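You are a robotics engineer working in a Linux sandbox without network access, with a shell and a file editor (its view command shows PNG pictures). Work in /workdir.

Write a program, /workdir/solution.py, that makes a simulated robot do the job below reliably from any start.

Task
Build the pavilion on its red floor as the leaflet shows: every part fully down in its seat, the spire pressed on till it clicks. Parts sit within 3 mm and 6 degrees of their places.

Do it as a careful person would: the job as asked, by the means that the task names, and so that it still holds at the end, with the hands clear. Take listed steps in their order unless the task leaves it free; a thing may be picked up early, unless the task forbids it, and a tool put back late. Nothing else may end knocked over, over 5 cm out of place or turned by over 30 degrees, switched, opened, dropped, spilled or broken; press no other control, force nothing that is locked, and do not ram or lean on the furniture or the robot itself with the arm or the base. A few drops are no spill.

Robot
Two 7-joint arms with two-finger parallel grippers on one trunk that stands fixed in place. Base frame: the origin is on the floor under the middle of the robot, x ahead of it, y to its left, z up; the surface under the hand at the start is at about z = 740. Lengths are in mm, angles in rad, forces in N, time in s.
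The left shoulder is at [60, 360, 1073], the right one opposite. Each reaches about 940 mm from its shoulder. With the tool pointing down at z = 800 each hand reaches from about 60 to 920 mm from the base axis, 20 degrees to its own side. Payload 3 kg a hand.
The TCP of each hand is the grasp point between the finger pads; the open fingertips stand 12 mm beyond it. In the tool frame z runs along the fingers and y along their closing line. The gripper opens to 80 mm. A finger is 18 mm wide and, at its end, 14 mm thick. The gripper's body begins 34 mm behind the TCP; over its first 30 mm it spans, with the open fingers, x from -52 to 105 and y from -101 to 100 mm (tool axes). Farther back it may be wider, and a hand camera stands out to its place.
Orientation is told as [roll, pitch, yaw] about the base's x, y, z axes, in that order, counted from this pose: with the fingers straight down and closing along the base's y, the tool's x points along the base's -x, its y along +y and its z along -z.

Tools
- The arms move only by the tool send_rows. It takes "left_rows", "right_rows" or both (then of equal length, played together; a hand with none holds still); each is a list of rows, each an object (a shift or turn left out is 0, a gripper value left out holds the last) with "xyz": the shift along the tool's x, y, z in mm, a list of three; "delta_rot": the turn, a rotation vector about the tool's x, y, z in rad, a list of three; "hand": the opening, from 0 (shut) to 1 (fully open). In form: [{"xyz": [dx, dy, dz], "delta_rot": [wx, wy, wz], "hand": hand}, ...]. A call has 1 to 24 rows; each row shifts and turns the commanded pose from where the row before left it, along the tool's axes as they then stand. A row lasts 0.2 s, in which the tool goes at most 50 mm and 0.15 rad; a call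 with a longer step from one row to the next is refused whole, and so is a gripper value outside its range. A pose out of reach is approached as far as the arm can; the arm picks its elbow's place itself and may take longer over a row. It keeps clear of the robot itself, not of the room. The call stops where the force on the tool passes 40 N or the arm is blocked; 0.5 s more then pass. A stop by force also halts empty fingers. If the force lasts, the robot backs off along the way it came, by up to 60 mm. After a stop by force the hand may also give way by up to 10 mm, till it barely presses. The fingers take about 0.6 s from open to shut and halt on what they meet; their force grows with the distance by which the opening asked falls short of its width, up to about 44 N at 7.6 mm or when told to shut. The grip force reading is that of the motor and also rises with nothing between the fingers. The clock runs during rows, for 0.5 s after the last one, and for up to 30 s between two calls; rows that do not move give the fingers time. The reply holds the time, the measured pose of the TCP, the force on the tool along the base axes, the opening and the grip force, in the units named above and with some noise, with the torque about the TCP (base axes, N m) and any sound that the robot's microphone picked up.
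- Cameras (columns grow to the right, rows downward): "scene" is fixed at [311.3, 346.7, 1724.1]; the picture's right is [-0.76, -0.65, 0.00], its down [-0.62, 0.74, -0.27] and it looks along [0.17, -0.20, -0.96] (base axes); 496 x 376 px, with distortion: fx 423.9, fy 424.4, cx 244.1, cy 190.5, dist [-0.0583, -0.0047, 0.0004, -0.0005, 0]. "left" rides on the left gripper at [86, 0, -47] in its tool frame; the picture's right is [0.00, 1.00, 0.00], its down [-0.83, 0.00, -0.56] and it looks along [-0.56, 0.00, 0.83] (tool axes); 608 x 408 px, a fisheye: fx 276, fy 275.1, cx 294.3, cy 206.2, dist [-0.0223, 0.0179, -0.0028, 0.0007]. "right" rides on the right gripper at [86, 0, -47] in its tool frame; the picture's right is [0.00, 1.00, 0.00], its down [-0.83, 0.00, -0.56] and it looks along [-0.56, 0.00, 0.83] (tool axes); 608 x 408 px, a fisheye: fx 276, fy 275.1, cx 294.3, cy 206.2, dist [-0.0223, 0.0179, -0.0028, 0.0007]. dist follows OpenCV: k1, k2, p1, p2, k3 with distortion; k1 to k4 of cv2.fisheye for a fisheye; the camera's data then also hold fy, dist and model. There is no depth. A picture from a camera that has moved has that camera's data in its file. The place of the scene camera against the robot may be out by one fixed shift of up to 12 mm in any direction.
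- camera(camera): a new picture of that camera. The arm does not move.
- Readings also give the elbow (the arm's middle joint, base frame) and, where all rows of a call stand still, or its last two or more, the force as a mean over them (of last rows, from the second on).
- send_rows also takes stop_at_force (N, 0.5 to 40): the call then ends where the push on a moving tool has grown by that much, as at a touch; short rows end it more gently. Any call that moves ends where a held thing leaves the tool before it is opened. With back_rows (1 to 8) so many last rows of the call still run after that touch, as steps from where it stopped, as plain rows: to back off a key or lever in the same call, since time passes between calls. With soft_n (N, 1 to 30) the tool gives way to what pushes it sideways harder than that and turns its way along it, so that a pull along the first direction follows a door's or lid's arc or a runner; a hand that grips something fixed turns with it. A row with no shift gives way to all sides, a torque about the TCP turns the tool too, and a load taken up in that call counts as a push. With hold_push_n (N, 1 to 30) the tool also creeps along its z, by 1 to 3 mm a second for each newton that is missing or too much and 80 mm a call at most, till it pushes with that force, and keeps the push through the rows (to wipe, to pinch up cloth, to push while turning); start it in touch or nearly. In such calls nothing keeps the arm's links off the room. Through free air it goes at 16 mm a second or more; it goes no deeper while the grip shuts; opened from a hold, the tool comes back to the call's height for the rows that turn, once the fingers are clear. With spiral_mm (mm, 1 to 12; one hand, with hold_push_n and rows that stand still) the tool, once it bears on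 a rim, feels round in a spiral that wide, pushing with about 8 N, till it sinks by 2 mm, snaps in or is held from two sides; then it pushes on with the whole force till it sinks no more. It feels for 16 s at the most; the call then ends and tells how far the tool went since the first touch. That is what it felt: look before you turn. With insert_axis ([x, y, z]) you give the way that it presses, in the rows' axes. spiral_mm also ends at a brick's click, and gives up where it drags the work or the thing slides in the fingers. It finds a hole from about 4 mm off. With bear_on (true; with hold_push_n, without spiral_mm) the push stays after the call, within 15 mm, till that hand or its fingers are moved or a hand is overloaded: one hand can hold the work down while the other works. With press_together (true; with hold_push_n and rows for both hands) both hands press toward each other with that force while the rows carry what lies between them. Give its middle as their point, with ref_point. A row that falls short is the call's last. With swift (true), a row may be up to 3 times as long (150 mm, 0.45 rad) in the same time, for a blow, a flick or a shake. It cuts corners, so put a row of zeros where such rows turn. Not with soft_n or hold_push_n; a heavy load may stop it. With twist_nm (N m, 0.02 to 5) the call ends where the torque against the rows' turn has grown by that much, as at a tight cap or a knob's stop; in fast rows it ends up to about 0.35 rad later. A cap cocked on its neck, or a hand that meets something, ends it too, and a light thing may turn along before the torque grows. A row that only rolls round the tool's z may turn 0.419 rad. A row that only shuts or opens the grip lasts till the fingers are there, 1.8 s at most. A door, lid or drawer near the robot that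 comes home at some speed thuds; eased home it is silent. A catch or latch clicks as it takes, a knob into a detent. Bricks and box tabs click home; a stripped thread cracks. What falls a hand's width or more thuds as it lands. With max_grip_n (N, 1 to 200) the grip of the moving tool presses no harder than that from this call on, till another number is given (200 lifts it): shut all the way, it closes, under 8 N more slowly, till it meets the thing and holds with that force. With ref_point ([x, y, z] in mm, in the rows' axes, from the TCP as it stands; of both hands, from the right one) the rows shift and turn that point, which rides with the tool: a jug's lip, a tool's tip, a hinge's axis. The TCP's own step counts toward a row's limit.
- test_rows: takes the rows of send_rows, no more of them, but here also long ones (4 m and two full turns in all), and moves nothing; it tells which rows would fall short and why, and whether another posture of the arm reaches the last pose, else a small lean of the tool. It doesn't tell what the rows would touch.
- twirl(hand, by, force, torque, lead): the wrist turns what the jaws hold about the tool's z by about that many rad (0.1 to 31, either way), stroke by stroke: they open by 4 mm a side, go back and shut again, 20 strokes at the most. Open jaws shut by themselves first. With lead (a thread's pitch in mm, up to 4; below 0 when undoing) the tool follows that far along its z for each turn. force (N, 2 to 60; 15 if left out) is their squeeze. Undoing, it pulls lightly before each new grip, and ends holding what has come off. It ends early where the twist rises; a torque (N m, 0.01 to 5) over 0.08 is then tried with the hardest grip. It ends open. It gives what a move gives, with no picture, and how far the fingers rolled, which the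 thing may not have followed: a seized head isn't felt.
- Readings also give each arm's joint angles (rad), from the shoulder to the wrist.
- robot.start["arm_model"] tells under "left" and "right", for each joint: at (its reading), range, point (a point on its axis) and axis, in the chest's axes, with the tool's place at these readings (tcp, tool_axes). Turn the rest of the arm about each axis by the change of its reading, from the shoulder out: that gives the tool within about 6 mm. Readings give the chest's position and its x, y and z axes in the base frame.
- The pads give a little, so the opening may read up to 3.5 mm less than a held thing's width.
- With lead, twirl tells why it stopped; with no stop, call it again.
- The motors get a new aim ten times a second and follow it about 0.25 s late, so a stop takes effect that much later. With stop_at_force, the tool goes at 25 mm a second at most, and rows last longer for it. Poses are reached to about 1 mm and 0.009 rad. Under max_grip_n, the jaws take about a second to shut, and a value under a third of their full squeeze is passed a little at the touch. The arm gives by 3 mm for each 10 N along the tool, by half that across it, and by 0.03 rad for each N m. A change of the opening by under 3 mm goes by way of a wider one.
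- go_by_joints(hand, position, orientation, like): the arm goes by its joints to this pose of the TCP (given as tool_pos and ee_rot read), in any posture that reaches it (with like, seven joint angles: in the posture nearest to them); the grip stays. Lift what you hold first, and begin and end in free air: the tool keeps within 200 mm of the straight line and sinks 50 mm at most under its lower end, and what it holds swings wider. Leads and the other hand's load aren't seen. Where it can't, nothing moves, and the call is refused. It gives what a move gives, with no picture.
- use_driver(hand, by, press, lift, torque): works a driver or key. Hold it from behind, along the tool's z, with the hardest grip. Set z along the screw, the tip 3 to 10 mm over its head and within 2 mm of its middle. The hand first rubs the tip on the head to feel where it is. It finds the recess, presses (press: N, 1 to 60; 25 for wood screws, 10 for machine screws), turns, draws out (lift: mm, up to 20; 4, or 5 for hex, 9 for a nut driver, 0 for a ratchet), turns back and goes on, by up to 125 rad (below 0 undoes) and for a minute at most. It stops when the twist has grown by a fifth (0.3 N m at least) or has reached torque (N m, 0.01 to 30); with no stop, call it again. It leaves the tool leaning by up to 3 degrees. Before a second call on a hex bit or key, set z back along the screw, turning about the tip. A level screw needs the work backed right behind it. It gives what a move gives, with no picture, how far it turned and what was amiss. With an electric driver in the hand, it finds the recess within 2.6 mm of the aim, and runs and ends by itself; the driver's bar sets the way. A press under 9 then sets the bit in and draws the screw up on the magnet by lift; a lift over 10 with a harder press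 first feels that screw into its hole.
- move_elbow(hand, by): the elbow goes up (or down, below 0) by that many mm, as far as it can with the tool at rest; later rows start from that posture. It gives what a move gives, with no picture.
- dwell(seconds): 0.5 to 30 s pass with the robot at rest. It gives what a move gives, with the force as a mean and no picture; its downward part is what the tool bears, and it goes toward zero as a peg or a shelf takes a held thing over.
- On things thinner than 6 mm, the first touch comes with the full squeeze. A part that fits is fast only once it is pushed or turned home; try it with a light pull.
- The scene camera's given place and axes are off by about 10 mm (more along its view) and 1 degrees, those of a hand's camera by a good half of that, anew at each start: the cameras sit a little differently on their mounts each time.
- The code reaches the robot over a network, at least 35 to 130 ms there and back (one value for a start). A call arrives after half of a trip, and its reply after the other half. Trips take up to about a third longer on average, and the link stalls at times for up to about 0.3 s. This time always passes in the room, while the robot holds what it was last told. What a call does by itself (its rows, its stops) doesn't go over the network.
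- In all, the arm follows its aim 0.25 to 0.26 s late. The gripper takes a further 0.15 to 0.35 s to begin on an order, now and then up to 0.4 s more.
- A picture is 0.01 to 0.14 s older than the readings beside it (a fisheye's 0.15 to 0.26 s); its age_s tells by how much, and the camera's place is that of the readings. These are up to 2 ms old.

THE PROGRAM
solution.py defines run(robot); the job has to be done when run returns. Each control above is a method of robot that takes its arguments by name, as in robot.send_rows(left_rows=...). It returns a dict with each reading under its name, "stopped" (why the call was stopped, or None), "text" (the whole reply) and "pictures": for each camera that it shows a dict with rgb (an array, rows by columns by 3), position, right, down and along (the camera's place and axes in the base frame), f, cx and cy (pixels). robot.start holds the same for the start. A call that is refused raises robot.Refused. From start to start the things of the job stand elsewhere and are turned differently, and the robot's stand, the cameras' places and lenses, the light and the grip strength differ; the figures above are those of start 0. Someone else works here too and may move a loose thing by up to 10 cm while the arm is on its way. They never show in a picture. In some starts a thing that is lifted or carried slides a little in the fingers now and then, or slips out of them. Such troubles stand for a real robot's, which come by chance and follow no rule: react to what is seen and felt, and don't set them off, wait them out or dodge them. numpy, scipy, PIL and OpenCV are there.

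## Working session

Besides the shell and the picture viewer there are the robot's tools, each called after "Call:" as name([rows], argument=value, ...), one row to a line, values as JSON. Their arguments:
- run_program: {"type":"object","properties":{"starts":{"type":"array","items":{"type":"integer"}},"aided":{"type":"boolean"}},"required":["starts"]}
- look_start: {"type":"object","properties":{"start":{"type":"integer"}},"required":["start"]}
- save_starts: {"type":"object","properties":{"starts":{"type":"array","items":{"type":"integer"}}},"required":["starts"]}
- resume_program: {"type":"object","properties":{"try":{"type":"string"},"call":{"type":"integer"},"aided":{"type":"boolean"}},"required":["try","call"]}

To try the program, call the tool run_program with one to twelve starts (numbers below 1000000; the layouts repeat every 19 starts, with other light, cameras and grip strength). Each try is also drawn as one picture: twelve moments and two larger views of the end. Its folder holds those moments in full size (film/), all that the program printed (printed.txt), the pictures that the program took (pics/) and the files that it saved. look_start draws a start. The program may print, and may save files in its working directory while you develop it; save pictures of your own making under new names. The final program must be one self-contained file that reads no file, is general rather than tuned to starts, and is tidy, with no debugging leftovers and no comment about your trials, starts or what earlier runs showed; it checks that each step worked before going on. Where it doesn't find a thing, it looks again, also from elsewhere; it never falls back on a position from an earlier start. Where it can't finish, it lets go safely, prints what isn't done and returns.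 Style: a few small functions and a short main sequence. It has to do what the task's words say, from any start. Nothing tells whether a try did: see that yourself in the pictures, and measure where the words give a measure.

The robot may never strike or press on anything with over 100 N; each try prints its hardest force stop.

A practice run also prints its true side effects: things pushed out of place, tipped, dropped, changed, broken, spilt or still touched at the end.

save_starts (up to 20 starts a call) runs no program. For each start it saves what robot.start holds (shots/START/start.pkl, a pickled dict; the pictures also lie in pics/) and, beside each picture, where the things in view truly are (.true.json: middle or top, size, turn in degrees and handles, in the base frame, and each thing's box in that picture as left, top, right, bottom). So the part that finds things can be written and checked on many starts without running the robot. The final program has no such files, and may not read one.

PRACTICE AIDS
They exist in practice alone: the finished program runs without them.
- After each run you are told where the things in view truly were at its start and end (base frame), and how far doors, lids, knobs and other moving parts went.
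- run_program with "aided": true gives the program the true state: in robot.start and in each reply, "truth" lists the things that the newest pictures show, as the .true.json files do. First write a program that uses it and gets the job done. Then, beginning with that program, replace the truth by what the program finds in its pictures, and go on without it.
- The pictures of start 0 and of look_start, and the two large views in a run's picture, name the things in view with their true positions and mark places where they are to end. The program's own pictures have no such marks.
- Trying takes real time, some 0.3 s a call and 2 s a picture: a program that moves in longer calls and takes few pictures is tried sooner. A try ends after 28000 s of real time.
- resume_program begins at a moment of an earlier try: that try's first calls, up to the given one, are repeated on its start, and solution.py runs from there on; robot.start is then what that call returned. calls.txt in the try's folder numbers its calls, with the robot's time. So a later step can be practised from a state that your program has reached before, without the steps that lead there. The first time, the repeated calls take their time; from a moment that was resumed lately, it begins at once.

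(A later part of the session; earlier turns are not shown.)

```bash
cd /workdir; tail -n +16 runs/020_start3/log.txt | cut -c1-130 | sed 's/  */ /g'
```

```text
 38 GRIP urn 0.04 at [492.7 23.5 738.7] h 47 yaw,pitch [60. -0.]
 74 swing [492.7 23.5 872.7] err 0.1
 74 v9 spot urn 0.86 d [-0.1 -0.1 0. 0. 0. 0. ] [492.6 23.4 738.7]
 76 v10 spot urn 0.87 d [ 0.2 -0. 0. 0. 0. 0. ] [492.8 23.4 738.7]
 80 v11 spot urn 0.91 d [-0.2 0. 0. 0. 0. 0. ] [492.6 23.4 738.7]
 84 closed 35.7 [ 0.9 1.3 -0.7]
 84 v12 spot urn 0.92 d [-0.1 0.2 0. 0. 0. 0. ] [492.5 23.6 738.7]
 84 v12 held urn 0.95 [ 0.7 0. -1.2] [-0.1 -1.1 -0.3]
 88 v13 held urn 0.97 [-0.2 -0. 0.4] [0.1 0.5 1.1]
 91 swing [694.4 171.5 863.7] err 1.1
 91 v14 held urn 0.95 [ 0.3 -0.1 0. ] [0.1 0.5 0.3]
 91 v14 spot floor 0.95 d [ 0.1 -0. 0. 0. 0. 0.1] [694.4 171.5 738.7]
 91 misfit 1.32 34.7 0.002 [ 1.3 -0.3]
 94 v15 held urn 0.94 [ 0.8 -0.1 -0.5] [0.2 0.6 0.5]
 94 v15 spot floor 0.93 d [-0.2 -0.3 0. 0. 0. 0. ] [694.1 171.2 738.7]
 94 misfit 0.15 11.2 0.002 [0. 0.1]
 96 v16 held urn 0.97 [ 0.7 -0.1 -0.4] [0.3 0.4 0.4]
 96 v16 spot floor 0.92 d [-0.1 0.2 0. 0. 0. -0. ] [694.1 171.4 738.7]
 96 misfit 0.17 1.5 0.002 [0.1 0.1]
 99 PROBE F [-0.1 0.3 -0.7] [-0.4 -0.4 -0.3]
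 101 REPLY stopped in row 10 (left hand): the force on the tool changed by as muc [] F [ 1.1 -0.4 0.9] w 35.7
 101 misfit 0.85 0.1 0.001 [-0.8 -0.2]
 104 v17 spot urn 0.66 d [ 0.7 0.4 0. 0. 0. -0. ] [694.8 171.7 751.7]
 104 misfit 0.81 0.0 0.000 [-0.7 -0.5]
 104 GRIP railing 0.91 at [503.7 351.7 747.2] h 46 yaw,pitch [10.2 -0. ]
 108 swing [695.2 171.1 924.2] err 0.6
 110 swing [503.7 351.7 924.2] err 0.4
 111 swing [503.7 351.7 864.2] err 0.5
 111 v18 spot railing 1.00 d [0.1 0.3 0. 0. 0. 0.1] [503.8 352.1 747.2]
 114 v19 spot railing 0.94 d [ 0.1 -0. 0. 0. 0. 0.4] [504. 352.1 747.2]
 116 v20 spot railing 0.94 d [-0.5 -0.1 0. 0. 0. -0.4] [503.4 352. 747.2]
 120 closed 9.7 [ 0.2 -0.2 0.8]
 120 v21 spot railing 0.92 d [ 0. -0.3 0. 0. 0. 0.2] [503.4 351.7 747.2]
 120 v21 held railing 1.00 [ 0.9 0.1 -1. ] [-0.2 0.2 -0.1]
 123 v22 held railing 0.94 [-0. -0. -0.] [0. 0. 0.2]
 126 swing [502.8 352.1 982.7] err 0.5
 128 swing [696.6 119.3 982.7] err 0.4
 129 swing [696.6 119.3 863.6] err 0.3
 129 v23 held railing 0.96 [ 0.2 -0.1 0. ] [0.2 0.1 0.1]
 129 v23 spot floor 0.91 d [0.2 0.4 0. 0. 0. 0.1] [694.3 171.8 738.7]
 129 misfit 0.52 35.5 0.004 [-0.1 -0.5]
 132 v24 held railing 1.00 [ 0.2 -0.1 0.1] [0.2 0.1 0.1]
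 132 v24 spot floor 0.88 d [-0. 0.3 0. 0. 0. 0. ] [694.2 172.1 738.7]
 132 misfit 2.26 11.3 0.003 [-0.2 -2.2]
 134 v25 held railing 1.00 [ 0.1 -0. 0.1] [0. 0.1 0.1]
 134 v25 spot floor 0.78 d [ 0.2 -0.1 0. 0. 0. -0. ] [694.4 172. 738.7]
 134 misfit 0.50 0.3 0.003 [-0.4 -0.3]
 136 PROBE F [ 0.1 -0.7 0.4] [ 0.2 0.4 -0.2]
 139 REPLY stopped in row 11 (left hand): the force on the tool changed by as muc [] F [ 0.1 0.4 -1. ] w 9.7
 139 misfit 0.79 0.6 0.004 [-0.4 0.7]
 142 v26 spot railing 0.97 d [1.1 0.7 0. 0. 0. 0.1] [698. 120.8 751.7]
 142 misfit 1.34 0.0 0.002 [-1.2 0.7]
 142 GRIP railing 1.01 at [491. 422.6 747.2] h 46 yaw,pitch [10.2 -0. ]
 145 swing [696.6 119.7 906.9] err 0.6
 148 swing [491. 422.6 906.9] err 0.2
 149 swing [491. 422.6 864.2] err 0.8
 149 v27 spot railing 1.00 d [-0. 0.3 0. 0. 0. -0.1] [491. 422.9 747.2]
 152 v28 spot railing 0.99 d [-0.1 -0.2 0. 0. 0. 0.2] [490.9 422.7 747.2]
 154 v29 spot railing 0.90 d [-0.5 0.1 0. 0. 0. 0.1] [490.4 422.8 747.2]
 158 closed 9.6 [ 0.5 -0.1 -0.7]
 158 v30 spot railing 0.81 d [0.1 0.8 0. 0. 0. 0.2] [490.5 423.6 747.2]
 158 v30 held railing 1.00 [ 1. -0.4 -1.2] [ 0.4 0.1 -0. ]
 161 v31 held railing 0.95 [-0. 0.1 -0. ] [-0.1 -0. 0.2]
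 164 swing [490.3 423.1 983.6] err 0.5
 169 swing [692.3 224.1 983.6] err 0.6
 170 swing [692.3 224.1 862.2] err 0.8
 170 v32 held railing 0.93 [ 0.6 0.2 -0.3] [-0.4 0.4 0.3]
 170 v32 spot floor 0.99 d [ 1.3 -0. 0. 0. 0. 0.2] [695.7 171.9 738.7]
 170 misfit 0.23 35.0 0.007 [-0.2 0.1]
 173 v33 held railing 0.91 [ 0.6 0.1 -0.3] [-0.3 0.3 0.3]
 173 v33 spot floor 0.92 d [-0.2 0.1 0. 0. 0. -0. ] [695.5 172.1 738.7]
 173 misfit 0.70 11.6 0.007 [0.4 0.6]
 175 v34 held railing 0.94 [ 0.6 0.2 -0.3] [-0.4 0.4 0.3]
 175 v34 spot floor 0.93 d [-0.1 -0.1 0. 0. 0. 0. ] [695.4 171.9 738.7]
 175 misfit 0.23 0.6 0.007 [-0.2 -0.1]
 177 PROBE F [ 0.1 0.4 -0.4] [-0. -0.5 0.4]
 180 REPLY stopped in row 10 (left hand): the force on the tool changed by as muc [] F [-0.5 -0.2 -0.1] w 9.6
 180 misfit 0.32 0.5 0.007 [-0.2 -0.3]
 182 v35 spot railing 0.91 d [-0.2 0.2 0. 0. 0. -0.7] [692.5 224. 751.7]
 182 misfit 0.26 0.0 0.012 [-0.2 -0.2]
 182 GRIP pillar 0.07 at [587.4 366.7 747.2] h 97 yaw,pitch [55.2 -0. ]
 187 swing [693. 224.1 906.4] err 0.4
 193 swing [587.4 366.7 935.2] err 0.3
 193 v36 spot pillar 0.76 d [0.1 0.1 0. 0. 0. 1.5] [587.6 366.8 747.2]
 196 v37 spot pillar 0.87 d [-0.1 0. 0. 0. 0. -1.3] [587.5 366.8 747.2]
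 200 v38 spot pillar 0.94 d [0.2 0.2 0. 0. 0. 0.2] [587.6 367. 747.2]
 204 closed 17.4 [-0.2 0.5 0.4]
 204 v39 spot pillar 0.93 d [0.5 0.2 0. 0. 0. 0.1] [588.1 367.2 747.2]
 204 v39 held pillar 0.94 [ 0.6 0.2 -0.6] [-0.2 -0.2 0. ]
 207 v40 held pillar 0.94 [ 0.3 -0. 0.1] [ 0. 0.3 -0.7]
 209 swing [640.7 220.6 914. ] err 0.4
 209 v41 held pillar 0.88 [ 0.5 -0. 0.2] [0. 0.4 0. ]
 209 v41 spot floor 0.88 d [-0.3 0. 0. 0. 0. -0. ] [695.1 172. 738.7]
 209 misfit 1.31 35.1 0.006 [ 1. -0.9]
 212 v42 held pillar 0.85 [ 0.5 -0.1 0.2] [ 0.1 0.4 -0.6]
 212 v42 spot floor 0.94 d [ 0.3 0.3 0. 0. 0. -0. ] [695.4 172.3 738.7]
 212 misfit 0.05 11.1 0.007 [-0. -0.]
 214 v43 held pillar 0.87 [ 0.5 -0. 0.2] [-0. 0.5 -0.1]
 214 v43 spot floor 0.93 d [-0. -0.1 0. 0. 0. -0.1] [695.4 172.2 738.7]
 214 misfit 0.71 0.2 0.007 [-0.6 -0.5]
 217 PROBE F [-0.4 0.2 0.1] [-0.5 -0.2 -0.3]
 219 REPLY stopped in row 10 (left hand): the force on the tool changed by as muc [] F [0.6 0.4 1.1] w 17.4
 219 misfit 0.71 0.4 0.007 [-0.5 0.5]
 222 v44 spot pillar 0.81 d [-0.2 0.1 0. 0. 0. 0.9] [640.7 221.6 751.7]
 222 misfit 0.20 0.0 0.015 [0.1 0.2]
 222 GRIP pillar 0.13 at [695.7 386.1 747.2] h 97 yaw,pitch [-124.8 -0. ]
 227 swing [641.5 221.7 978.8] err 0.1
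 232 swing [695.7 386.1 978.8] err 0.3
 233 swing [695.7 386.1 935.2] err 1.1
 233 v45 spot pillar 0.73 d [ 0.5 0.6 0. 0. 0. -0.5] [696.2 386.8 747.2]
 236 v46 spot pillar 0.84 d [-0.4 -0.3 0. 0. 0. 1. ] [695.8 386.4 747.2]
 240 v47 spot pillar 0.90 d [-0.5 -0.6 0. 0. 0. 0.9] [695.3 385.9 747.2]
 244 closed 17.2 [ 1.4 -0.6 -0.4]
 244 v48 spot pillar 0.82 d [ 0.8 0. 0. 0. 0. -1. ] [696.2 385.9 747.2]
 244 v48 held pillar 0.91 [ 0.6 -0.7 -0.5] [ 0.6 -0.2 0.5]
 247 v49 held pillar 0.83 [0.2 0.1 0.4] [-0. 0.5 0.8]
 249 swing [ 696.7 385.9 1034.3] err 0.9
 252 swing [ 645.8 117.1 1034.3] err 1.4
 253 swing [645.8 117.1 914. ] err 0.4
 253 v50 held pillar 0.88 [-0.1 0.1 0.4] [-0. 0.4 -0.2]
 253 v50 spot floor 0.92 d [ 0.1 -0.6 0. 0. 0. 0.2] [695.5 171.6 738.7]
 253 misfit 0.62 34.6 0.005 [ 0.4 -0.5]
 256 v51 held pillar 0.86 [-0. 0.1 0.3] [-0. 0.4 0.1]
 256 v51 spot floor 0.87 d [-0.1 -0.4 0. 0. 0. 0.1] [695.4 171.3 738.7]
 256 misfit 0.23 11.3 0.006 [-0.2 -0.2]
 258 v52 held pillar 0.87 [-0. 0. 0.4] [ 0. 0.4 -0.2]
 258 v52 spot floor 0.78 d [-0.1 0.4 0. 0. 0. -0.1] [695.3 171.7 738.7]
 258 misfit 0.29 1.2 0.004 [-0.3 0.1]
 261 PROBE F [ 0.7 -0.8 0.7] [ 0.3 0. -0.1]
 264 REPLY stopped in row 11 (left hand): the force on the tool changed by as muc [] F [0.1 0.1 1.5] w 17.2
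 264 misfit 0.13 0.6 0.003 [ 0.1 -0.1]
 267 v53 spot pillar 0.89 d [-0.4 0. 0. 0. 0. 0.3] [645.7 117.1 751.7]
 267 misfit 0.42 0.0 0.006 [-0.2 -0.3]
 267 GRIP pillar 0.02 at [574.7 437.6 747.2] h 97 yaw,pitch [55.2 -0. ]
 274 swing [574.7 437.6 935.2] err 0.6
 274 v54 spot pillar 0.75 d [ 0. -0. 0. 0. 0. 0.6] [574.7 437.6 747.2]
 277 v55 spot pillar 0.86 d [0.1 0.4 0. 0. 0. 0.1] [574.8 437.9 747.2]
 281 v56 spot pillar 0.92 d [ 0.3 0.5 0. 0. 0. -0.1] [575.1 438.4 747.2]
 285 closed 17.5 [-0.5 0.4 0.2]
 285 v57 spot pillar 0.94 d [-0.2 -0.1 0. 0. 0. -0.1] [575. 438.3 747.2]
 285 v57 held pillar 0.95 [ 0.3 0.1 -0.3] [-0.1 -0.2 -0.5]
 288 v58 held pillar 0.91 [ 0.5 -0.1 0.1] [ 0.1 0.4 -0. ]
 291 swing [573.4 438.9 965.2] err 0.5
 293 swing [749.7 121.9 965.2] err 0.4
 294 swing [749.7 121.9 913.8] err 0.7
 294 v59 held pillar 0.91 [ 0.5 -0.1 0.2] [ 0.1 0.4 -0. ]
 294 v59 spot floor 0.91 d [ 0.3 0.1 0. 0. 0. -0. ] [695.6 171.8 738.7]
 294 misfit 0.95 34.9 0.005 [ 0.2 -0.9]
 297 v60 held pillar 0.91 [ 0.5 -0.1 0.2] [0.1 0.4 0.5]
 297 v60 spot floor 0.83 d [-0.5 -0.1 0. 0. 0. -0. ] [695.1 171.7 738.7]
 297 misfit 0.63 11.3 0.005 [-0.2 -0.6]
 299 v61 held pillar 0.91 [ 0.4 -0.2 0.1] [0.1 0.3 0.2]
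 299 v61 spot floor 0.87 d [ 0.4 0.3 0. 0. 0. -0. ] [695.6 172. 738.7]
 299 misfit 0.64 0.7 0.005 [0.1 0.6]
 301 PROBE F [ 0.6 -1.4 0.3] [ 0.3 0.7 -0.4]
 304 REPLY stopped in row 9 (left hand): the force on the tool changed by as much [] F [ 0. -0.2 0.4] w 17.5
 304 misfit 0.55 0.8 0.007 [0.4 0.4]
 307 v62 spot pillar 0.85 d [-0.1 -0.6 0. 0. 0. 0.2] [750. 122.1 751.7]
 307 misfit 0.64 0.0 0.004 [ 0.6 -0.3]
 307 GRIP pillar 0.09 at [683. 457. 747.2] h 97 yaw,pitch [70.2 -0. ]
 312 swing [683. 457. 935.2] err 0.8
 312 v63 spot pillar 0.74 d [ 0.4 0.3 0. 0. 0. -0.4] [683.3 457.3 747.2]
 314 v64 spot pillar 0.84 d [-0.4 0.1 0. 0. 0. 1.7] [682.9 457.4 747.2]
 319 v65 spot pillar 0.92 d [ 0.2 0.2 0. 0. 0. -0.6] [683.1 457.6 747.2]
 323 closed 18.1 [0. 0.2 0.2]
 323 v66 spot pillar 0.92 d [ 0.3 0.2 0. 0. 0. -0.4] [683.4 457.8 747.2]
 323 v66 held pillar 0.95 [ 0.3 0.2 -0.2] [-0.3 -0. 0.1]
 327 v67 held pillar 0.92 [ 0.4 -0.1 0. ] [ 0.1 0.2 -0.6]
 330 swing [ 682.8 457.6 1033.9] err 0.5
 331 swing [ 680. 350. 1033.9] err 0.4
 336 swing [ 680. 226.5 1033.9] err 0.6
 337 swing [ 744.4 226.5 1033.9] err 0.7
 338 swing [744.4 226.5 914.2] err 1.0
 338 v68 held pillar 0.83 [ 0.5 -0.1 -0.4] [ 0.1 -0.2 0.2]
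 338 v68 spot floor 0.82 d [ 0.3 -0.5 0. 0. 0. 0.2] [695.8 171.5 738.7]
 338 misfit 0.13 35.6 0.002 [0.1 0. ]
 341 v69 held pillar 0.84 [ 0.7 -0.3 -0.3] [ 0.2 -0.1 0.4]
 341 v69 spot floor 0.71 d [0.1 0. 0. 0. 0. 0.1] [695.9 171.5 738.7]
 341 misfit 0.47 10.5 0.009 [-0.4 -0.3]
 343 v70 held pillar 0.88 [ 0.7 -0.3 -0.3] [ 0.2 -0.1 0.1]
 343 v70 spot floor 0.69 d [ 0.1 -0.3 0. 0. 0. -0. ] [696. 171.2 738.7]
 343 misfit 0.56 0.7 0.010 [ 0.5 -0.2]
 346 PROBE F [-0.5 0.4 0.2] [ 0.6 0.1 -0.2]
 348 REPLY stopped in row 10 (left hand): the force on the tool changed by as muc [] F [ 0. -0.1 1. ] w 18.1
 348 misfit 0.72 0.7 0.009 [-0.7 -0.2]
 351 v71 spot pillar 0.78 d [-0.3 -1. 0. 0. 0. -1.3] [744.8 225. 751.7]
 351 misfit 1.05 0.0 0.022 [-1. 0.2]
 351 GRIP roof 0.05 at [696.3 -68.2 738.7] h 29 yaw,pitch [-25.3 -0. ]
 355 swing [745.1 225.5 976.7] err 0.7
 359 swing [696.3 -68.2 976.7] err 0.5
 360 swing [696.3 -68.2 846.7] err 1.2
 360 v72 spot roof 0.97 d [ 0.2 0.3 0. 0. 0. -0. ] [696.5 -67.9 738.7]
 363 v73 spot roof 0.96 d [-0. 0.1 0. 0. 0. 0. ] [696.5 -67.8 738.7]
 366 v74 spot roof 0.88 d [-0.3 0.2 0. 0. 0. -0. ] [696.2 -67.6 738.7]
 370 closed 51.7 [0.4 0.2 0. ]
 370 v75 spot roof 0.85 d [ 0.5 -0.1 0. 0. 0. 0.1] [696.7 -67.7 738.7]
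 370 v75 held roof 0.87 [-0. -0.1 -0.3] [-0.1 -0.2 0. ]
 374 v76 held roof 0.86 [-0.1 -0.1 0. ] [0. 0.2 0.1]
 376 swing [695.8 -66.9 957.9] err 0.4
 378 swing [696.1 170.9 957.9] err 0.9
 379 swing [696.1 170.9 956.6] err 0.3
 379 v77 held roof 0.90 [-0. -0. 0.] [0. 0.1 0.1]
 379 v77 spot floor 0.73 d [-0.8 0.3 0. 0. 0. -0.7] [695.2 171.5 738.7]
 379 misfit 1.00 35.1 0.006 [-1. -0.3]
 382 v78 held roof 0.89 [-0. -0. 0.] [0. 0.1 0.1]
 382 v78 spot floor 0.63 d [-0.2 -0.1 0. 0. 0. -0. ] [695.1 171.3 738.7]
 382 misfit 1.28 10.5 0.007 [-0.7 -1.1]
 383 v79 held roof 0.89 [-0. -0. 0.] [0.1 0.1 0.1]
 383 v79 spot floor 0.59 d [-0.1 0.2 0. 0. 0. 0.1] [694.9 171.6 738.7]
 383 misfit 0.89 0.9 0.006 [-0.3 -0.8]
 386 PROBE F [ 0.3 -0.4 -0.3] [ 0.9 0.9 -0.1]
 388 REPLY stopped in row 9 (left hand): the force on the tool changed by as much [] F [-0.2 0.4 0.4] w 51.7
 388 misfit 0.19 0.2 0.007 [0.2 0. ]
 391 v80 spot roof 0.95 d [-0.3 -0.3 0. 0. 0. 0.1] [694.7 171.3 866.7]
 391 misfit 0.39 0.0 0.002 [ 0.3 -0.3]
 391 GRIP dome 1.84 at [564.3 230.4 738.7] h 21 yaw,pitch [-135. 34.4]
 396 swing [694.4 171.3 990.7] err 0.6
 399 swing [564.3 230.4 990.7] err 0.4
 400 swing [564.3 230.4 860.7] err 0.3
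 400 v81 spot dome 0.83 d [0.1 0.4 0. 0. 0. 0. ] [564.4 230.7 738.7]
 403 v82 spot dome 0.79 d [-0.2 -0.2 0. 0. 0. 0. ] [564.3 230.5 738.7]
 408 v83 spot dome 0.78 d [0.4 0.6 0. 0. 0. 0. ] [564.7 231.1 738.7]
 411 closed 53.4 [-0.1 0.4 0.5]
 411 v84 spot dome 0.67 d [-0. -0.2 0. 0. 0. 0. ] [564.6 231. 738.7]
 411 v84 held dome 0.83 [ 0.9 -0.1 -0.6] [0.2 0.2 0.8]
 414 v85 held dome 0.83 [-0.4 -0.1 -0. ] [-0.1 -0.8 0.2]
 417 swing [565.1 230.2 950.9] err 0.5
 419 swing [695. 171.2 985.1] err 0.2
 419 v86 held dome 0.79 [ 0. -0. -0.1] [-0. -0.1 0.5]
 419 v86 spot roof 0.95 d [ 1.4 -0. 0. 0. 0. 0.4] [696.1 171.2 866.7]
 419 misfit 1.48 34.6 0.004 [-1.2 0.3]
 422 v87 held dome 0.77 [ 0. 0. -0.2] [-0. -0.3 0.3]
 422 v87 spot roof 0.96 d [-0.2 0.2 0. 0. 0. -0. ] [695.9 171.5 866.7]
 422 misfit 0.68 11.4 0.004 [-0.2 -0.7]
 424 v88 held dome 0.79 [ 0.3 0.1 -0.4] [ 0.1 -0.2 0.2]
 424 v88 spot roof 0.93 d [-0. -0.1 0. 0. 0. 0. ] [695.9 171.3 866.7]
 424 misfit 0.61 0.4 0.004 [-0.4 -0.3]
 426 PROBE F [ 0.8 -0.2 0.2] [ 0.1 -0.8 -0.5]
 428 REPLY stopped in row 10 (left hand): the force on the tool changed by as muc [] F [-0.7 0.3 -0.3] w 53.4
 428 misfit 1.19 -0.3 0.005 [ 0.8 -0.6]
 432 v89 spot dome 0.73 d [ 0.5 -0.4 0. 0. 0. -0. ] [696.4 171. 900.9]
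 432 misfit 0.61 0.0 0.000 [0.4 0.4]
 432 GRIP spire 1.08 at [554.4 127.8 738.7] h 15 yaw,pitch [ 0. -0.]
 438 swing [ 695.8 171. 1056.7] err 0.7
 442 swing [ 554.4 127.8 1056.7] err 0.5
 444 swing [554.4 127.8 836.7] err 0.5
 444 v90 spot spire 1.00 d [ 0.3 -0.4 0. 0. 0. 0. ] [554.7 127.4 738.7]
 446 v91 spot spire 0.98 d [0.3 0.2 0. 0. 0. 0. ] [555. 127.6 738.7]
 450 v92 spot spire 0.75 d [0.3 0.2 0. 0. 0. 0. ] [555.2 127.8 738.7]
 454 closed 16.3 [ 0.1 0.9 -0.5]
 454 v93 spot spire 0.74 d [ 0.3 -0.5 0. 0. 0. 0. ] [555.5 127.2 738.7]
 454 v93 held spire 0.76 [ 0.1 -0.2 -0.2] [ 0.4 -0.7 0.2]
 457 v94 held spire 0.59 [ 3.9 -1.2 3. ] [ 0.1 3.4 -2.4]
 459 swing [554.8 128.9 943.8] err 0.3
 461 swing [ 697.9 173. 1029.4] err 0.7
 461 v95 held spire 0.93 [-2.6 1.3 -3.6] [-0.4 -0.4 -0.6]
 461 v95 spot dome 0.70 d [-0.5 0.2 0. 0. 0. -0. ] [695.9 171.1 900.9]
 461 misfit 2.93 38.9 0.007 [-2.8 1. ]
 464 v96 held spire 1.00 [-0.1 0.1 0.1] [-0.2 0.5 -0.3]
 464 v96 spot dome 0.88 d [-0.1 -0.1 0. 0. 0. -0. ] [695.8 171. 900.9]
 464 misfit 0.25 10.4 0.007 [-0.1 0.2]
 465 v97 held spire 0.98 [-0.2 0. -0. ] [-0.1 -1.2 -3.2]
 465 v97 spot dome 0.86 d [-0. 0. 0. 0. 0. -0.] [695.7 171. 900.9]
 465 misfit 0.98 0.3 0.007 [-0.7 -0.7]
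 468 PROBE F [-1.2 0.2 -0.1] [-0.1 0.2 0.3]
 470 REPLY stopped in row 8 (left hand): the force on the tool changed by as much ['heard: snap'] F [-0.3 -1.1 0.4] w 16.3
 470 misfit 0.49 -0.5 0.008 [-0.1 0.5]
 472 REPLY stopped in row 9 (left hand): the force on the tool changed by as much [] F [0.2 0.7 1.7] w 16.3
 475 REPLY stopped in row 8 (left hand): the force on the tool changed by as much [] F [-0.3 0.5 1.2] w 16.3
 477 REPLY stopped in row 8 (left hand): the force on the tool changed by as much [] F [ 0.4 -0.1 -0.2] w 16.3
 480 v98 spot spire 0.49 d [-1.3 -1.4 0. 0. 0. -0. ] [694.5 169.6 951.5]
 480 misfit 0.00 0.0 0.000 [0. 0.]
 480 TROUBLE the spire does not sit right
```

```bash
cd /workdir && ls -la . src dev runs | head -120 && cat dev/build.sh && cat src/a_geo.py src/b_shapes.py
```

```text
.:
total 116
drwxr-xr-x  9 agent agent  4096 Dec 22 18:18 .
drwxr-xr-x 22 root  root   4096 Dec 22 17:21 ..
drwxr-xr-x  2 agent agent  4096 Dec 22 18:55 data
drwxr-xr-x  2 agent agent  4096 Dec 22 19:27 dev
drwxr-xr-x  2 agent agent  4096 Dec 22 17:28 pics
drwxr-xr-x 37 agent agent  4096 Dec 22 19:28 runs
drwxr-xr-x 21 agent agent  4096 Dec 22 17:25 shots
-rw-r--r--  1 agent agent 51258 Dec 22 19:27 solution.py
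drwxr-xr-x  2 agent agent  4096 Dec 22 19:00 src
drwxr-xr-x  3 agent agent  4096 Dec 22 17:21 start0
-rw-r--r--  1 agent agent 26400 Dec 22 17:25 truth.txt

dev:
total 148
drwxr-xr-x 2 agent agent 4096 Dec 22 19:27 .
drwxr-xr-x 9 agent agent 4096 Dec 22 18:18 ..
-rw-r--r-- 1 agent agent 3116 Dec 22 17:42 base.py
-rwxr-xr-x 1 agent agent  218 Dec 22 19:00 build.sh
-rw-r--r-- 1 agent agent 1946 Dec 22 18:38 dims.py
-rw-r--r-- 1 agent agent 1162 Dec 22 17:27 e1.py
-rw-r--r-- 1 agent agent 1790 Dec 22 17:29 e2.py
-rw-r--r-- 1 agent agent 1107 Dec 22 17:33 e3.py
-rw-r--r-- 1 agent agent 3087 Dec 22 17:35 e4.py
-rw-r--r-- 1 agent agent 3842 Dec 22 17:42 e5.py
-rw-r--r-- 1 agent agent 1764 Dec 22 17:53 e6.py
-rw-r--r-- 1 agent agent 1400 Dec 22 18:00 e7.py
-rw-r--r-- 1 agent agent 1942 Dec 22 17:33 geo.py
-rw-r--r-- 1 agent agent 1976 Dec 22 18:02 kin.py
-rw-r--r-- 1 agent agent 2926 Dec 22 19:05 lib.py
-rw-r--r-- 1 agent agent  818 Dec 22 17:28 mont.py
-rw-r--r-- 1 agent agent 1380 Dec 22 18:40 plan.py
-rw-r--r-- 1 agent agent  679 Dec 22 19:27 resume.py
-rw-r--r-- 1 agent agent  286 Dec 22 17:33 t1.py
-rw-r--r-- 1 agent agent 2331 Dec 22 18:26 t10.py
-rw-r--r-- 1 agent agent 1612 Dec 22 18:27 t11.py
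-rw-r--r-- 1 agent agent  736 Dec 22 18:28 t12.py
-rw-r--r-- 1 agent agent  827 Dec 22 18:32 t13.py
-rw-r--r-- 1 agent agent 1642 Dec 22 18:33 t14.py
-rw-r--r-- 1 agent agent  710 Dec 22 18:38 t15.py
-rw-r--r-- 1 agent agent  576 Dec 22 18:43 t16.py
-rw-r--r-- 1 agent agent 1202 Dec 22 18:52 t17.py
-rw-r--r-- 1 agent agent 1937 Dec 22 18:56 t18.py
-rw-r--r-- 1 agent agent 1426 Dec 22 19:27 t19.py
-rw-r--r-- 1 agent agent 3287 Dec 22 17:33 t2.py
-rw-r--r-- 1 agent agent  512 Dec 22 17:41 t3.py
-rw-r--r-- 1 agent agent 1021 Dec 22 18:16 t4.py
-rw-r--r-- 1 agent agent 1422 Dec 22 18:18 t5.py
-rw-r--r-- 1 agent agent 1190 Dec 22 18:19 t6.py
-rw-r--r-- 1 agent agent 2072 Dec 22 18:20 t7.py
-rw-r--r-- 1 agent agent 1429 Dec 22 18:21 t8.py
-rw-r--r-- 1 agent agent 3727 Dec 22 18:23 t9.py

runs:
total 148
drwxr-xr-x 37 agent agent 4096 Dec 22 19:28 .
drwxr-xr-x  9 agent agent 4096 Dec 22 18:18 ..
drwxr-xr-x  3 agent agent 4096 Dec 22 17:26 002_start11
drwxr-xr-x  4 agent agent 4096 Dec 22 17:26 003_start0
drwxr-xr-x  4 agent agent 4096 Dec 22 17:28 004_start0
drwxr-xr-x  4 agent agent 4096 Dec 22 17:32 005_start0
drwxr-xr-x  4 agent agent 4096 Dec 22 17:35 006_start0
drwxr-xr-x  4 agent agent 4096 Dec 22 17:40 007_start0
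drwxr-xr-x  4 agent agent 4096 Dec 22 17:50 008_start0
drwxr-xr-x  4 agent agent 4096 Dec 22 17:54 009_start0
drwxr-xr-x  4 agent agent 4096 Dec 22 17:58 010_start0
drwxr-xr-x  4 agent agent 4096 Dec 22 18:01 011_start14
drwxr-xr-x  4 agent agent 4096 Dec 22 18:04 012_start0
drwxr-xr-x  4 agent agent 4096 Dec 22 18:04 012_start1
drwxr-xr-x  4 agent agent 4096 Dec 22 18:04 012_start2
drwxr-xr-x  4 agent agent 4096 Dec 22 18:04 012_start3
drwxr-xr-x  4 agent agent 4096 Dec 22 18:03 012_start4
drwxr-xr-x  4 agent agent 4096 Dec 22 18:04 012_start5
drwxr-xr-x  4 agent agent 4096 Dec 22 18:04 012_start6
drwxr-xr-x  4 agent agent 4096 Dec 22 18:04 012_start7
drwxr-xr-x  4 agent agent 4096 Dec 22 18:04 012_start8
drwxr-xr-x  4 agent agent 4096 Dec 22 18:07 013_start10
drwxr-xr-x  4 agent agent 4096 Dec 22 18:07 013_start11
drwxr-xr-x  4 agent agent 4096 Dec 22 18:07 013_start12
drwxr-xr-x  4 agent agent 4096 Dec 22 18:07 013_start13
drwxr-xr-x  4 agent agent 4096 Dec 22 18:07 013_start15
drwxr-xr-x  4 agent agent 4096 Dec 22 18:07 013_start16
drwxr-xr-x  4 agent agent 4096 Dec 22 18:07 013_start17
drwxr-xr-x  4 agent agent 4096 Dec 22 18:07 013_start18
drwxr-xr-x  4 agent agent 4096 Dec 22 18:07 013_start9
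drwxr-xr-x  4 agent agent 4096 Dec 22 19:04 014_start3
drwxr-xr-x  4 agent agent 4096 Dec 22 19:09 015_start3
drwxr-xr-x  4 agent agent 4096 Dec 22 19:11 016_start3
drwxr-xr-x  4 agent agent 4096 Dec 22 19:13 017_start3
drwxr-xr-x  4 agent agent 4096 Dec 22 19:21 018_start3
drwxr-xr-x  4 agent agent 4096 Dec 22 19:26 019_start3
drwxr-xr-x  4 agent agent 4096 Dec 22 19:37 020_start3

src:
total 72
drwxr-xr-x 2 agent agent 4096 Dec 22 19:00 .
drwxr-xr-x 9 agent agent 4096 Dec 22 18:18 ..
-rw-r--r-- 1 agent agent 1235 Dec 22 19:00 a_geo.py
-rw-r--r-- 1 agent agent 8455 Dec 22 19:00 b_shapes.py
-rw-r--r-- 1 agent agent 8110 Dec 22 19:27 c_vision.py
-rw-r--r-- 1 agent agent 6440 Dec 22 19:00 d_survey.py
-rw-r--r-- 1 agent agent 6148 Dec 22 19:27 e_arm.py
-rw-r--r-- 1 agent agent 8181 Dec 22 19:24 f_site.py
-rw-r--r-- 1 agent agent 7983 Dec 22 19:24 g_job.py
-rw-r--r-- 1 agent agent 4706 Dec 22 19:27 z_dev.py
#!/bin/bash
cd /workdir; if [ "$1" = final ]; then cat src/[a-y]_*.py > solution.py; else cat src/[a-z]_*.py > solution.py; fi; python3 -c "import ast;ast.parse(open('/workdir/solution.py').read())"; wc -l solution.py
"""Builds the wedding table pavilion with the left arm, guided by its hand camera.

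Lengths are in mm, angles in rad, forces in N. A pose is a 4x4 matrix.
"""
import time
from dataclasses import dataclass
from functools import cache
from itertools import product

import cv2
import numpy as np
from scipy.ndimage import gaussian_filter1d
from scipy.optimize import least_squares
from scipy.spatial.transform import Rotation

# ---------------------------------------------------------------- poses


def pose(shift=(0, 0, 0), turn=(0, 0, 0)):
    T = np.eye(4)
    T[:3, :3], T[:3, 3] = Rotation.from_rotvec(turn).as_matrix(), shift
    return T


def upright(x=0., y=0., z=0., yaw=0.):
    return pose((x, y, z), (0, 0, yaw))


def carry(T, points):
    return np.asarray(points) @ T[:3, :3].T + T[:3, 3]


def unit(v):
    return v / (np.linalg.norm(v, axis=-1, keepdims=True) + 1e-12)


def turn_of(T):
    return Rotation.from_matrix(T[:3, :3]).as_rotvec()


def yaw_of(T):
    return np.arctan2(T[1, 0], T[0, 0])


def tilt_of(T):
    return np.arccos(np.clip(T[2, 2], -1, 1))


def distance(A, B):
    return np.linalg.norm(A[:3, 3] - B[:3, 3])


def raised(T, height):
    return pose((0, 0, height)) @ T


inv = np.linalg.inv

# ---------------------------------------------------------------- shapes

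RED, YELLOW, TEAL, WHITE, BROWN, WOOD, PAPER, GOLD = range(8)


def ring(corners, radius=1., phase=0.):
    angle = (np.arange(corners) + phase) * 2 * np.pi / corners
    return radius * np.c_[np.cos(angle), np.sin(angle)]


def rectangle(half_x, half_y):
    return np.array([[1, 1], [-1, 1], [-1, -1], [1, -1]]) * [half_x, half_y]


def octagon(half_width):
    return ring(8, half_width / np.cos(np.pi / 8), .5)


class Shape:
    """Points on a thing's edges, and the convex solids that hide what lies behind it."""

    def __init__(self, spacing=2.5):
        self.spacing, self.solids = spacing, []
        self.edges = np.zeros((0, 14))  # point, stretch, both face normals, sharpness, colour

    def edge(self, start, end, face_a, face_b, sharp, colour):
        count = max(1, round(np.linalg.norm(end - start) / self.spacing))
        points = start + np.outer((np.arange(count) + .5) / count, end - start)
        rest = np.r_[(end - start) / count, face_a, face_b, sharp, colour]
        self.edges = np.vstack([self.edges, np.c_[points, np.tile(rest, (count, 1))]])

    def rim(self, outline, colour, at):
        """The edge of a flat face in the xy plane of `at`; the face lies left of the outline."""
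        points = carry(at, np.c_[outline, np.zeros(len(outline))])
        for start, end in zip(points, np.roll(points, -1, 0)):
            self.edge(start, end, at[:3, 2], unit(np.cross(end - start, at[:3, 2])), 2, colour)
        return self

    def body(self, outline, profile, colour=None, at=np.eye(4), creases=()):
        """An outline swept along z by (scale, height) pairs; with no colour it only hides."""
        rings = [carry(at, np.c_[outline * s, np.full(len(outline), z)]) for s, z in profile]
        up = np.tile(at[:3, 2], (len(outline), 1))
        faces = [-up]
        for low, high in zip(rings, rings[1:]):
            sides = unit(np.cross(np.roll(low, -1, 0) - low, high - low))
            normals = np.vstack([sides, up[0], -up[0]])
            self.solids.append((normals, (normals * np.vstack([low, high[0], low[0]])).sum(1)))
            faces.append(sides)
        faces.append(up)
        if colour is not None:
            for k, i in product(range(len(rings)), range(len(outline))):
                self.edge(rings[k][i - 1], rings[k][i], faces[k + 1][i - 1], faces[k][i - 1],
                          k in creases, colour)
                if k:
                    self.edge(rings[k - 1][i], rings[k][i], faces[k][i - 1], faces[k][i], 0, colour)
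        return self

    def box(self, half_x, half_y, low, high, colour=None, **more):
        return self.body(rectangle(half_x, half_y), [(1, low), (1, high)], colour, **more)

    def band(self, radius, low, high, colour):
        """A painted ring round the z axis."""
        for z, away in ((low, -1), (high, 1)):
            points = np.c_[ring(24, radius), np.full(24, z)]
            for start, end in zip(points, np.roll(points, -1, 0)):
                self.edge(start, end, unit((start + end) * [1, 1, 0]), (0, 0, away), 2, colour)
        return self

    def lathe(self, profile, colour, **more):
        return self.body(ring(20), profile, colour, **more)

    def add(self, other, at):
        edges = other.edges.copy()
        edges[:, :12] = (edges[:, :12].reshape(-1, 3) @ at[:3, :3].T).reshape(-1, 12)
        edges[:, :3] += at[:3, 3]
        self.edges = np.vstack([self.edges, edges])
        for normals, offsets in other.solids:
            normals = normals @ at[:3, :3].T
            self.solids.append((normals, offsets + normals @ at[:3, 3]))
        return self

    def hides(self, points, eye, margin):
        """Which of the points the shape, grown by margin, hides from the eye (own frame)."""
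        hidden = np.zeros(len(points), bool)
        for normals, offsets in self.solids:
            slope = (eye - points) @ normals.T + 1e-9
            crossing = (offsets + margin - points @ normals.T) / slope
            enter = np.where(slope < 0, crossing, 0).max(1)
            hidden |= enter < np.where(slope > 0, crossing, 1).min(1)
        return hidden


FLOOR_TOP, PITCH = 28., 52.
CORNERS = rectangle(PITCH, PITCH)


def floor_shape():
    shape = Shape(3).box(80, 80, 0, 13).box(70, 70, 13, FLOOR_TOP)
    top = upright(z=FLOOR_TOP)
    shape.rim(rectangle(80, 80), RED, upright(z=13)).rim(rectangle(70.2, 70.2), RED, top)
    holes = [ring(12, 16)] + [rectangle(8.4, 8.4) + c for c in CORNERS]
    for hole in holes + [rectangle(5.4, 20.4) + (x, 0) for x in (-PITCH, PITCH)]:
        shape.rim(hole[::-1], RED, top)
    return shape


def roof_shape():
    arc = np.linspace(-1.3, 1.3, 7)
    side = np.vstack([np.c_[64.3 + 10.5 * np.cos(arc), 22.5 * k + 10.5 * np.sin(arc)] for k in np.arange(-2.5, 3)])
    outline = np.vstack([side @ upright(yaw=-k * np.pi / 2)[:2, :2] for k in range(4)])
    shape = Shape(3).box(72, 72, 0, 12).rim(outline, RED, upright(z=12))
    for corner in CORNERS:
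        shape.rim(octagon(6.25)[::-1] + corner, RED, upright(z=12))
    shape.body(octagon(26), [(1, 12), (1, 34.2)], WHITE, creases=(0, 1))
    return shape.lathe([(5.6, 34.2), (5.6, 41.5), (2.7, 46)], None)


def railing_shape():
    shape = Shape().box(4.5, 19.5, 0, 16).box(4.8, 34.85, 16, 55, YELLOW, creases=(1,))
    arch = np.vstack([[(-4.7, 24), (4.7, 24)], ring(12, 4.7)[:7] + (0, 38.3)])
    for face, y in product((0, np.pi), (-24, -8, 8, 24)):
        shape.rim(arch[::-1], YELLOW, upright(yaw=face) @ pose((4.8, y, 0), np.ones(3) * 2 * np.pi / 3 ** 1.5))
    return shape


def pillar_shape():
    shape = Shape(2).box(7.4, 7.4, 1, 16.2, WHITE).box(12, 12, 16.2, 26.2, WHITE, creases=(1,))
    shape.lathe([(10.3, 26.2), (10.3, 31), (8.8, 34), (9.45, 55), (8.8, 75), (8.05, 98.2), (11, 106.3),
                 (11.5, 110.4), (11.5, 114.9)], WHITE, creases=(8,))
    shape.band(11.6, 110.5, 112.5, GOLD)
    return shape.lathe([(5.6, 114.9), (5.6, 121.8), (2.7, 125.9)], WHITE)


def urn_shape():
    profile = [(13.4, 0), (14.7, 1.5), (14.7, 18.5), (9.1, 24), (17.6, 40), (18.2, 46), (17.6, 52), (14, 55.5)]
    return Shape().lathe(profile, TEAL).lathe([(14, 55.5), (14.5, 66), (5, 72)], None)


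def dome_shape():
    profile = [(22.6, 0), (24.1, 4), (25.7, 9), (27.1, 15), (27.1, 21), (25.8, 27), (22.7, 33), (18.4, 39),
               (13.1, 44), (8.3, 50.6)]
    return Shape().lathe(profile, YELLOW).lathe([(3, 50.6), (3, 57.5), (1.8, 60)], GOLD)


def spire_shape():
    return Shape(1.5).lathe([(8.2, 0), (8.9, 6), (8.3, 11), (5.5, 18), (2.9, 28), (.8, 36)], BROWN)


def finger_shape(opening):
    shape = Shape().box(33, 103, -150, -34)
    for side in (-1, 1):
        shape.box(10, 7.5, -9, 12.5, at=pose((0, side * (opening / 2 + 7), 0)))
        shape.box(12, 10, -24, 0, at=pose((0, side * (opening / 2 + 8), -6), (side * .5, 0, 0)))
        shape.box(13, 10, -45, -22, at=pose((0, side * (opening / 2 + 18), 0)))
    return shape


def block_shape():
    return Shape(5).box(65, 135, 0, 22, WOOD)


@dataclass(eq=False)
class Kind:
    name: str
    shape: Shape
    colour: int
    area: float  # of its colour, seen from above
    boxes: list  # half x, half y, bottom, top: the room that it takes
    turns: int  # equal positions in a full turn, 0 if it is round
    width: float = 0  # that has to pass between the fingers
    grip_height: float = 0
    grip_yaws: tuple = range(0, 360, 15)
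    grip_pitch: float = 0  # at which it is held best
    depth: float = 15  # how far it sinks into its seat

    @property
    def height(self):
        return self.boxes[-1][3]


FLOOR = Kind("floor", floor_shape(), RED, 23000, [(80, 80, 0, 13), (70, 70, 13, 28)], 2)
BLOCK = Kind("block", block_shape(), WOOD, 28000, [(65, 135, 0, 22)], 1)
URN = Kind("urn", urn_shape(), TEAL, 900, [(16, 16, 0, 56), (12, 12, 56, 72)], 0, 36, 47)
RAILING = Kind("railing", railing_shape(), YELLOW, 1500, [(5, 35, 0, 55)], 2, 10, 46, (-90, 90))
PILLAR = Kind("pillar", pillar_shape(), WHITE, 1500, [(12, 12, 0, 115), (5, 5, 115, 126)], 4, 24, 97)
ROOF = Kind("roof", roof_shape(), RED, 17000, [(74, 74, 0, 12), (26, 26, 12, 46)], 4, 52, 29,
            range(0, 360, 45), depth=11)
DOME = Kind("dome", dome_shape(), YELLOW, 2500, [(25, 25, 0, 36), (14, 14, 36, 48), (3, 3, 48, 60)], 0, 54, 20,
            grip_pitch=.6, depth=12)
SPIRE = Kind("spire", spire_shape(), BROWN, 330, [(9, 9, 0, 36)], 0, 18, 15, depth=10)
```

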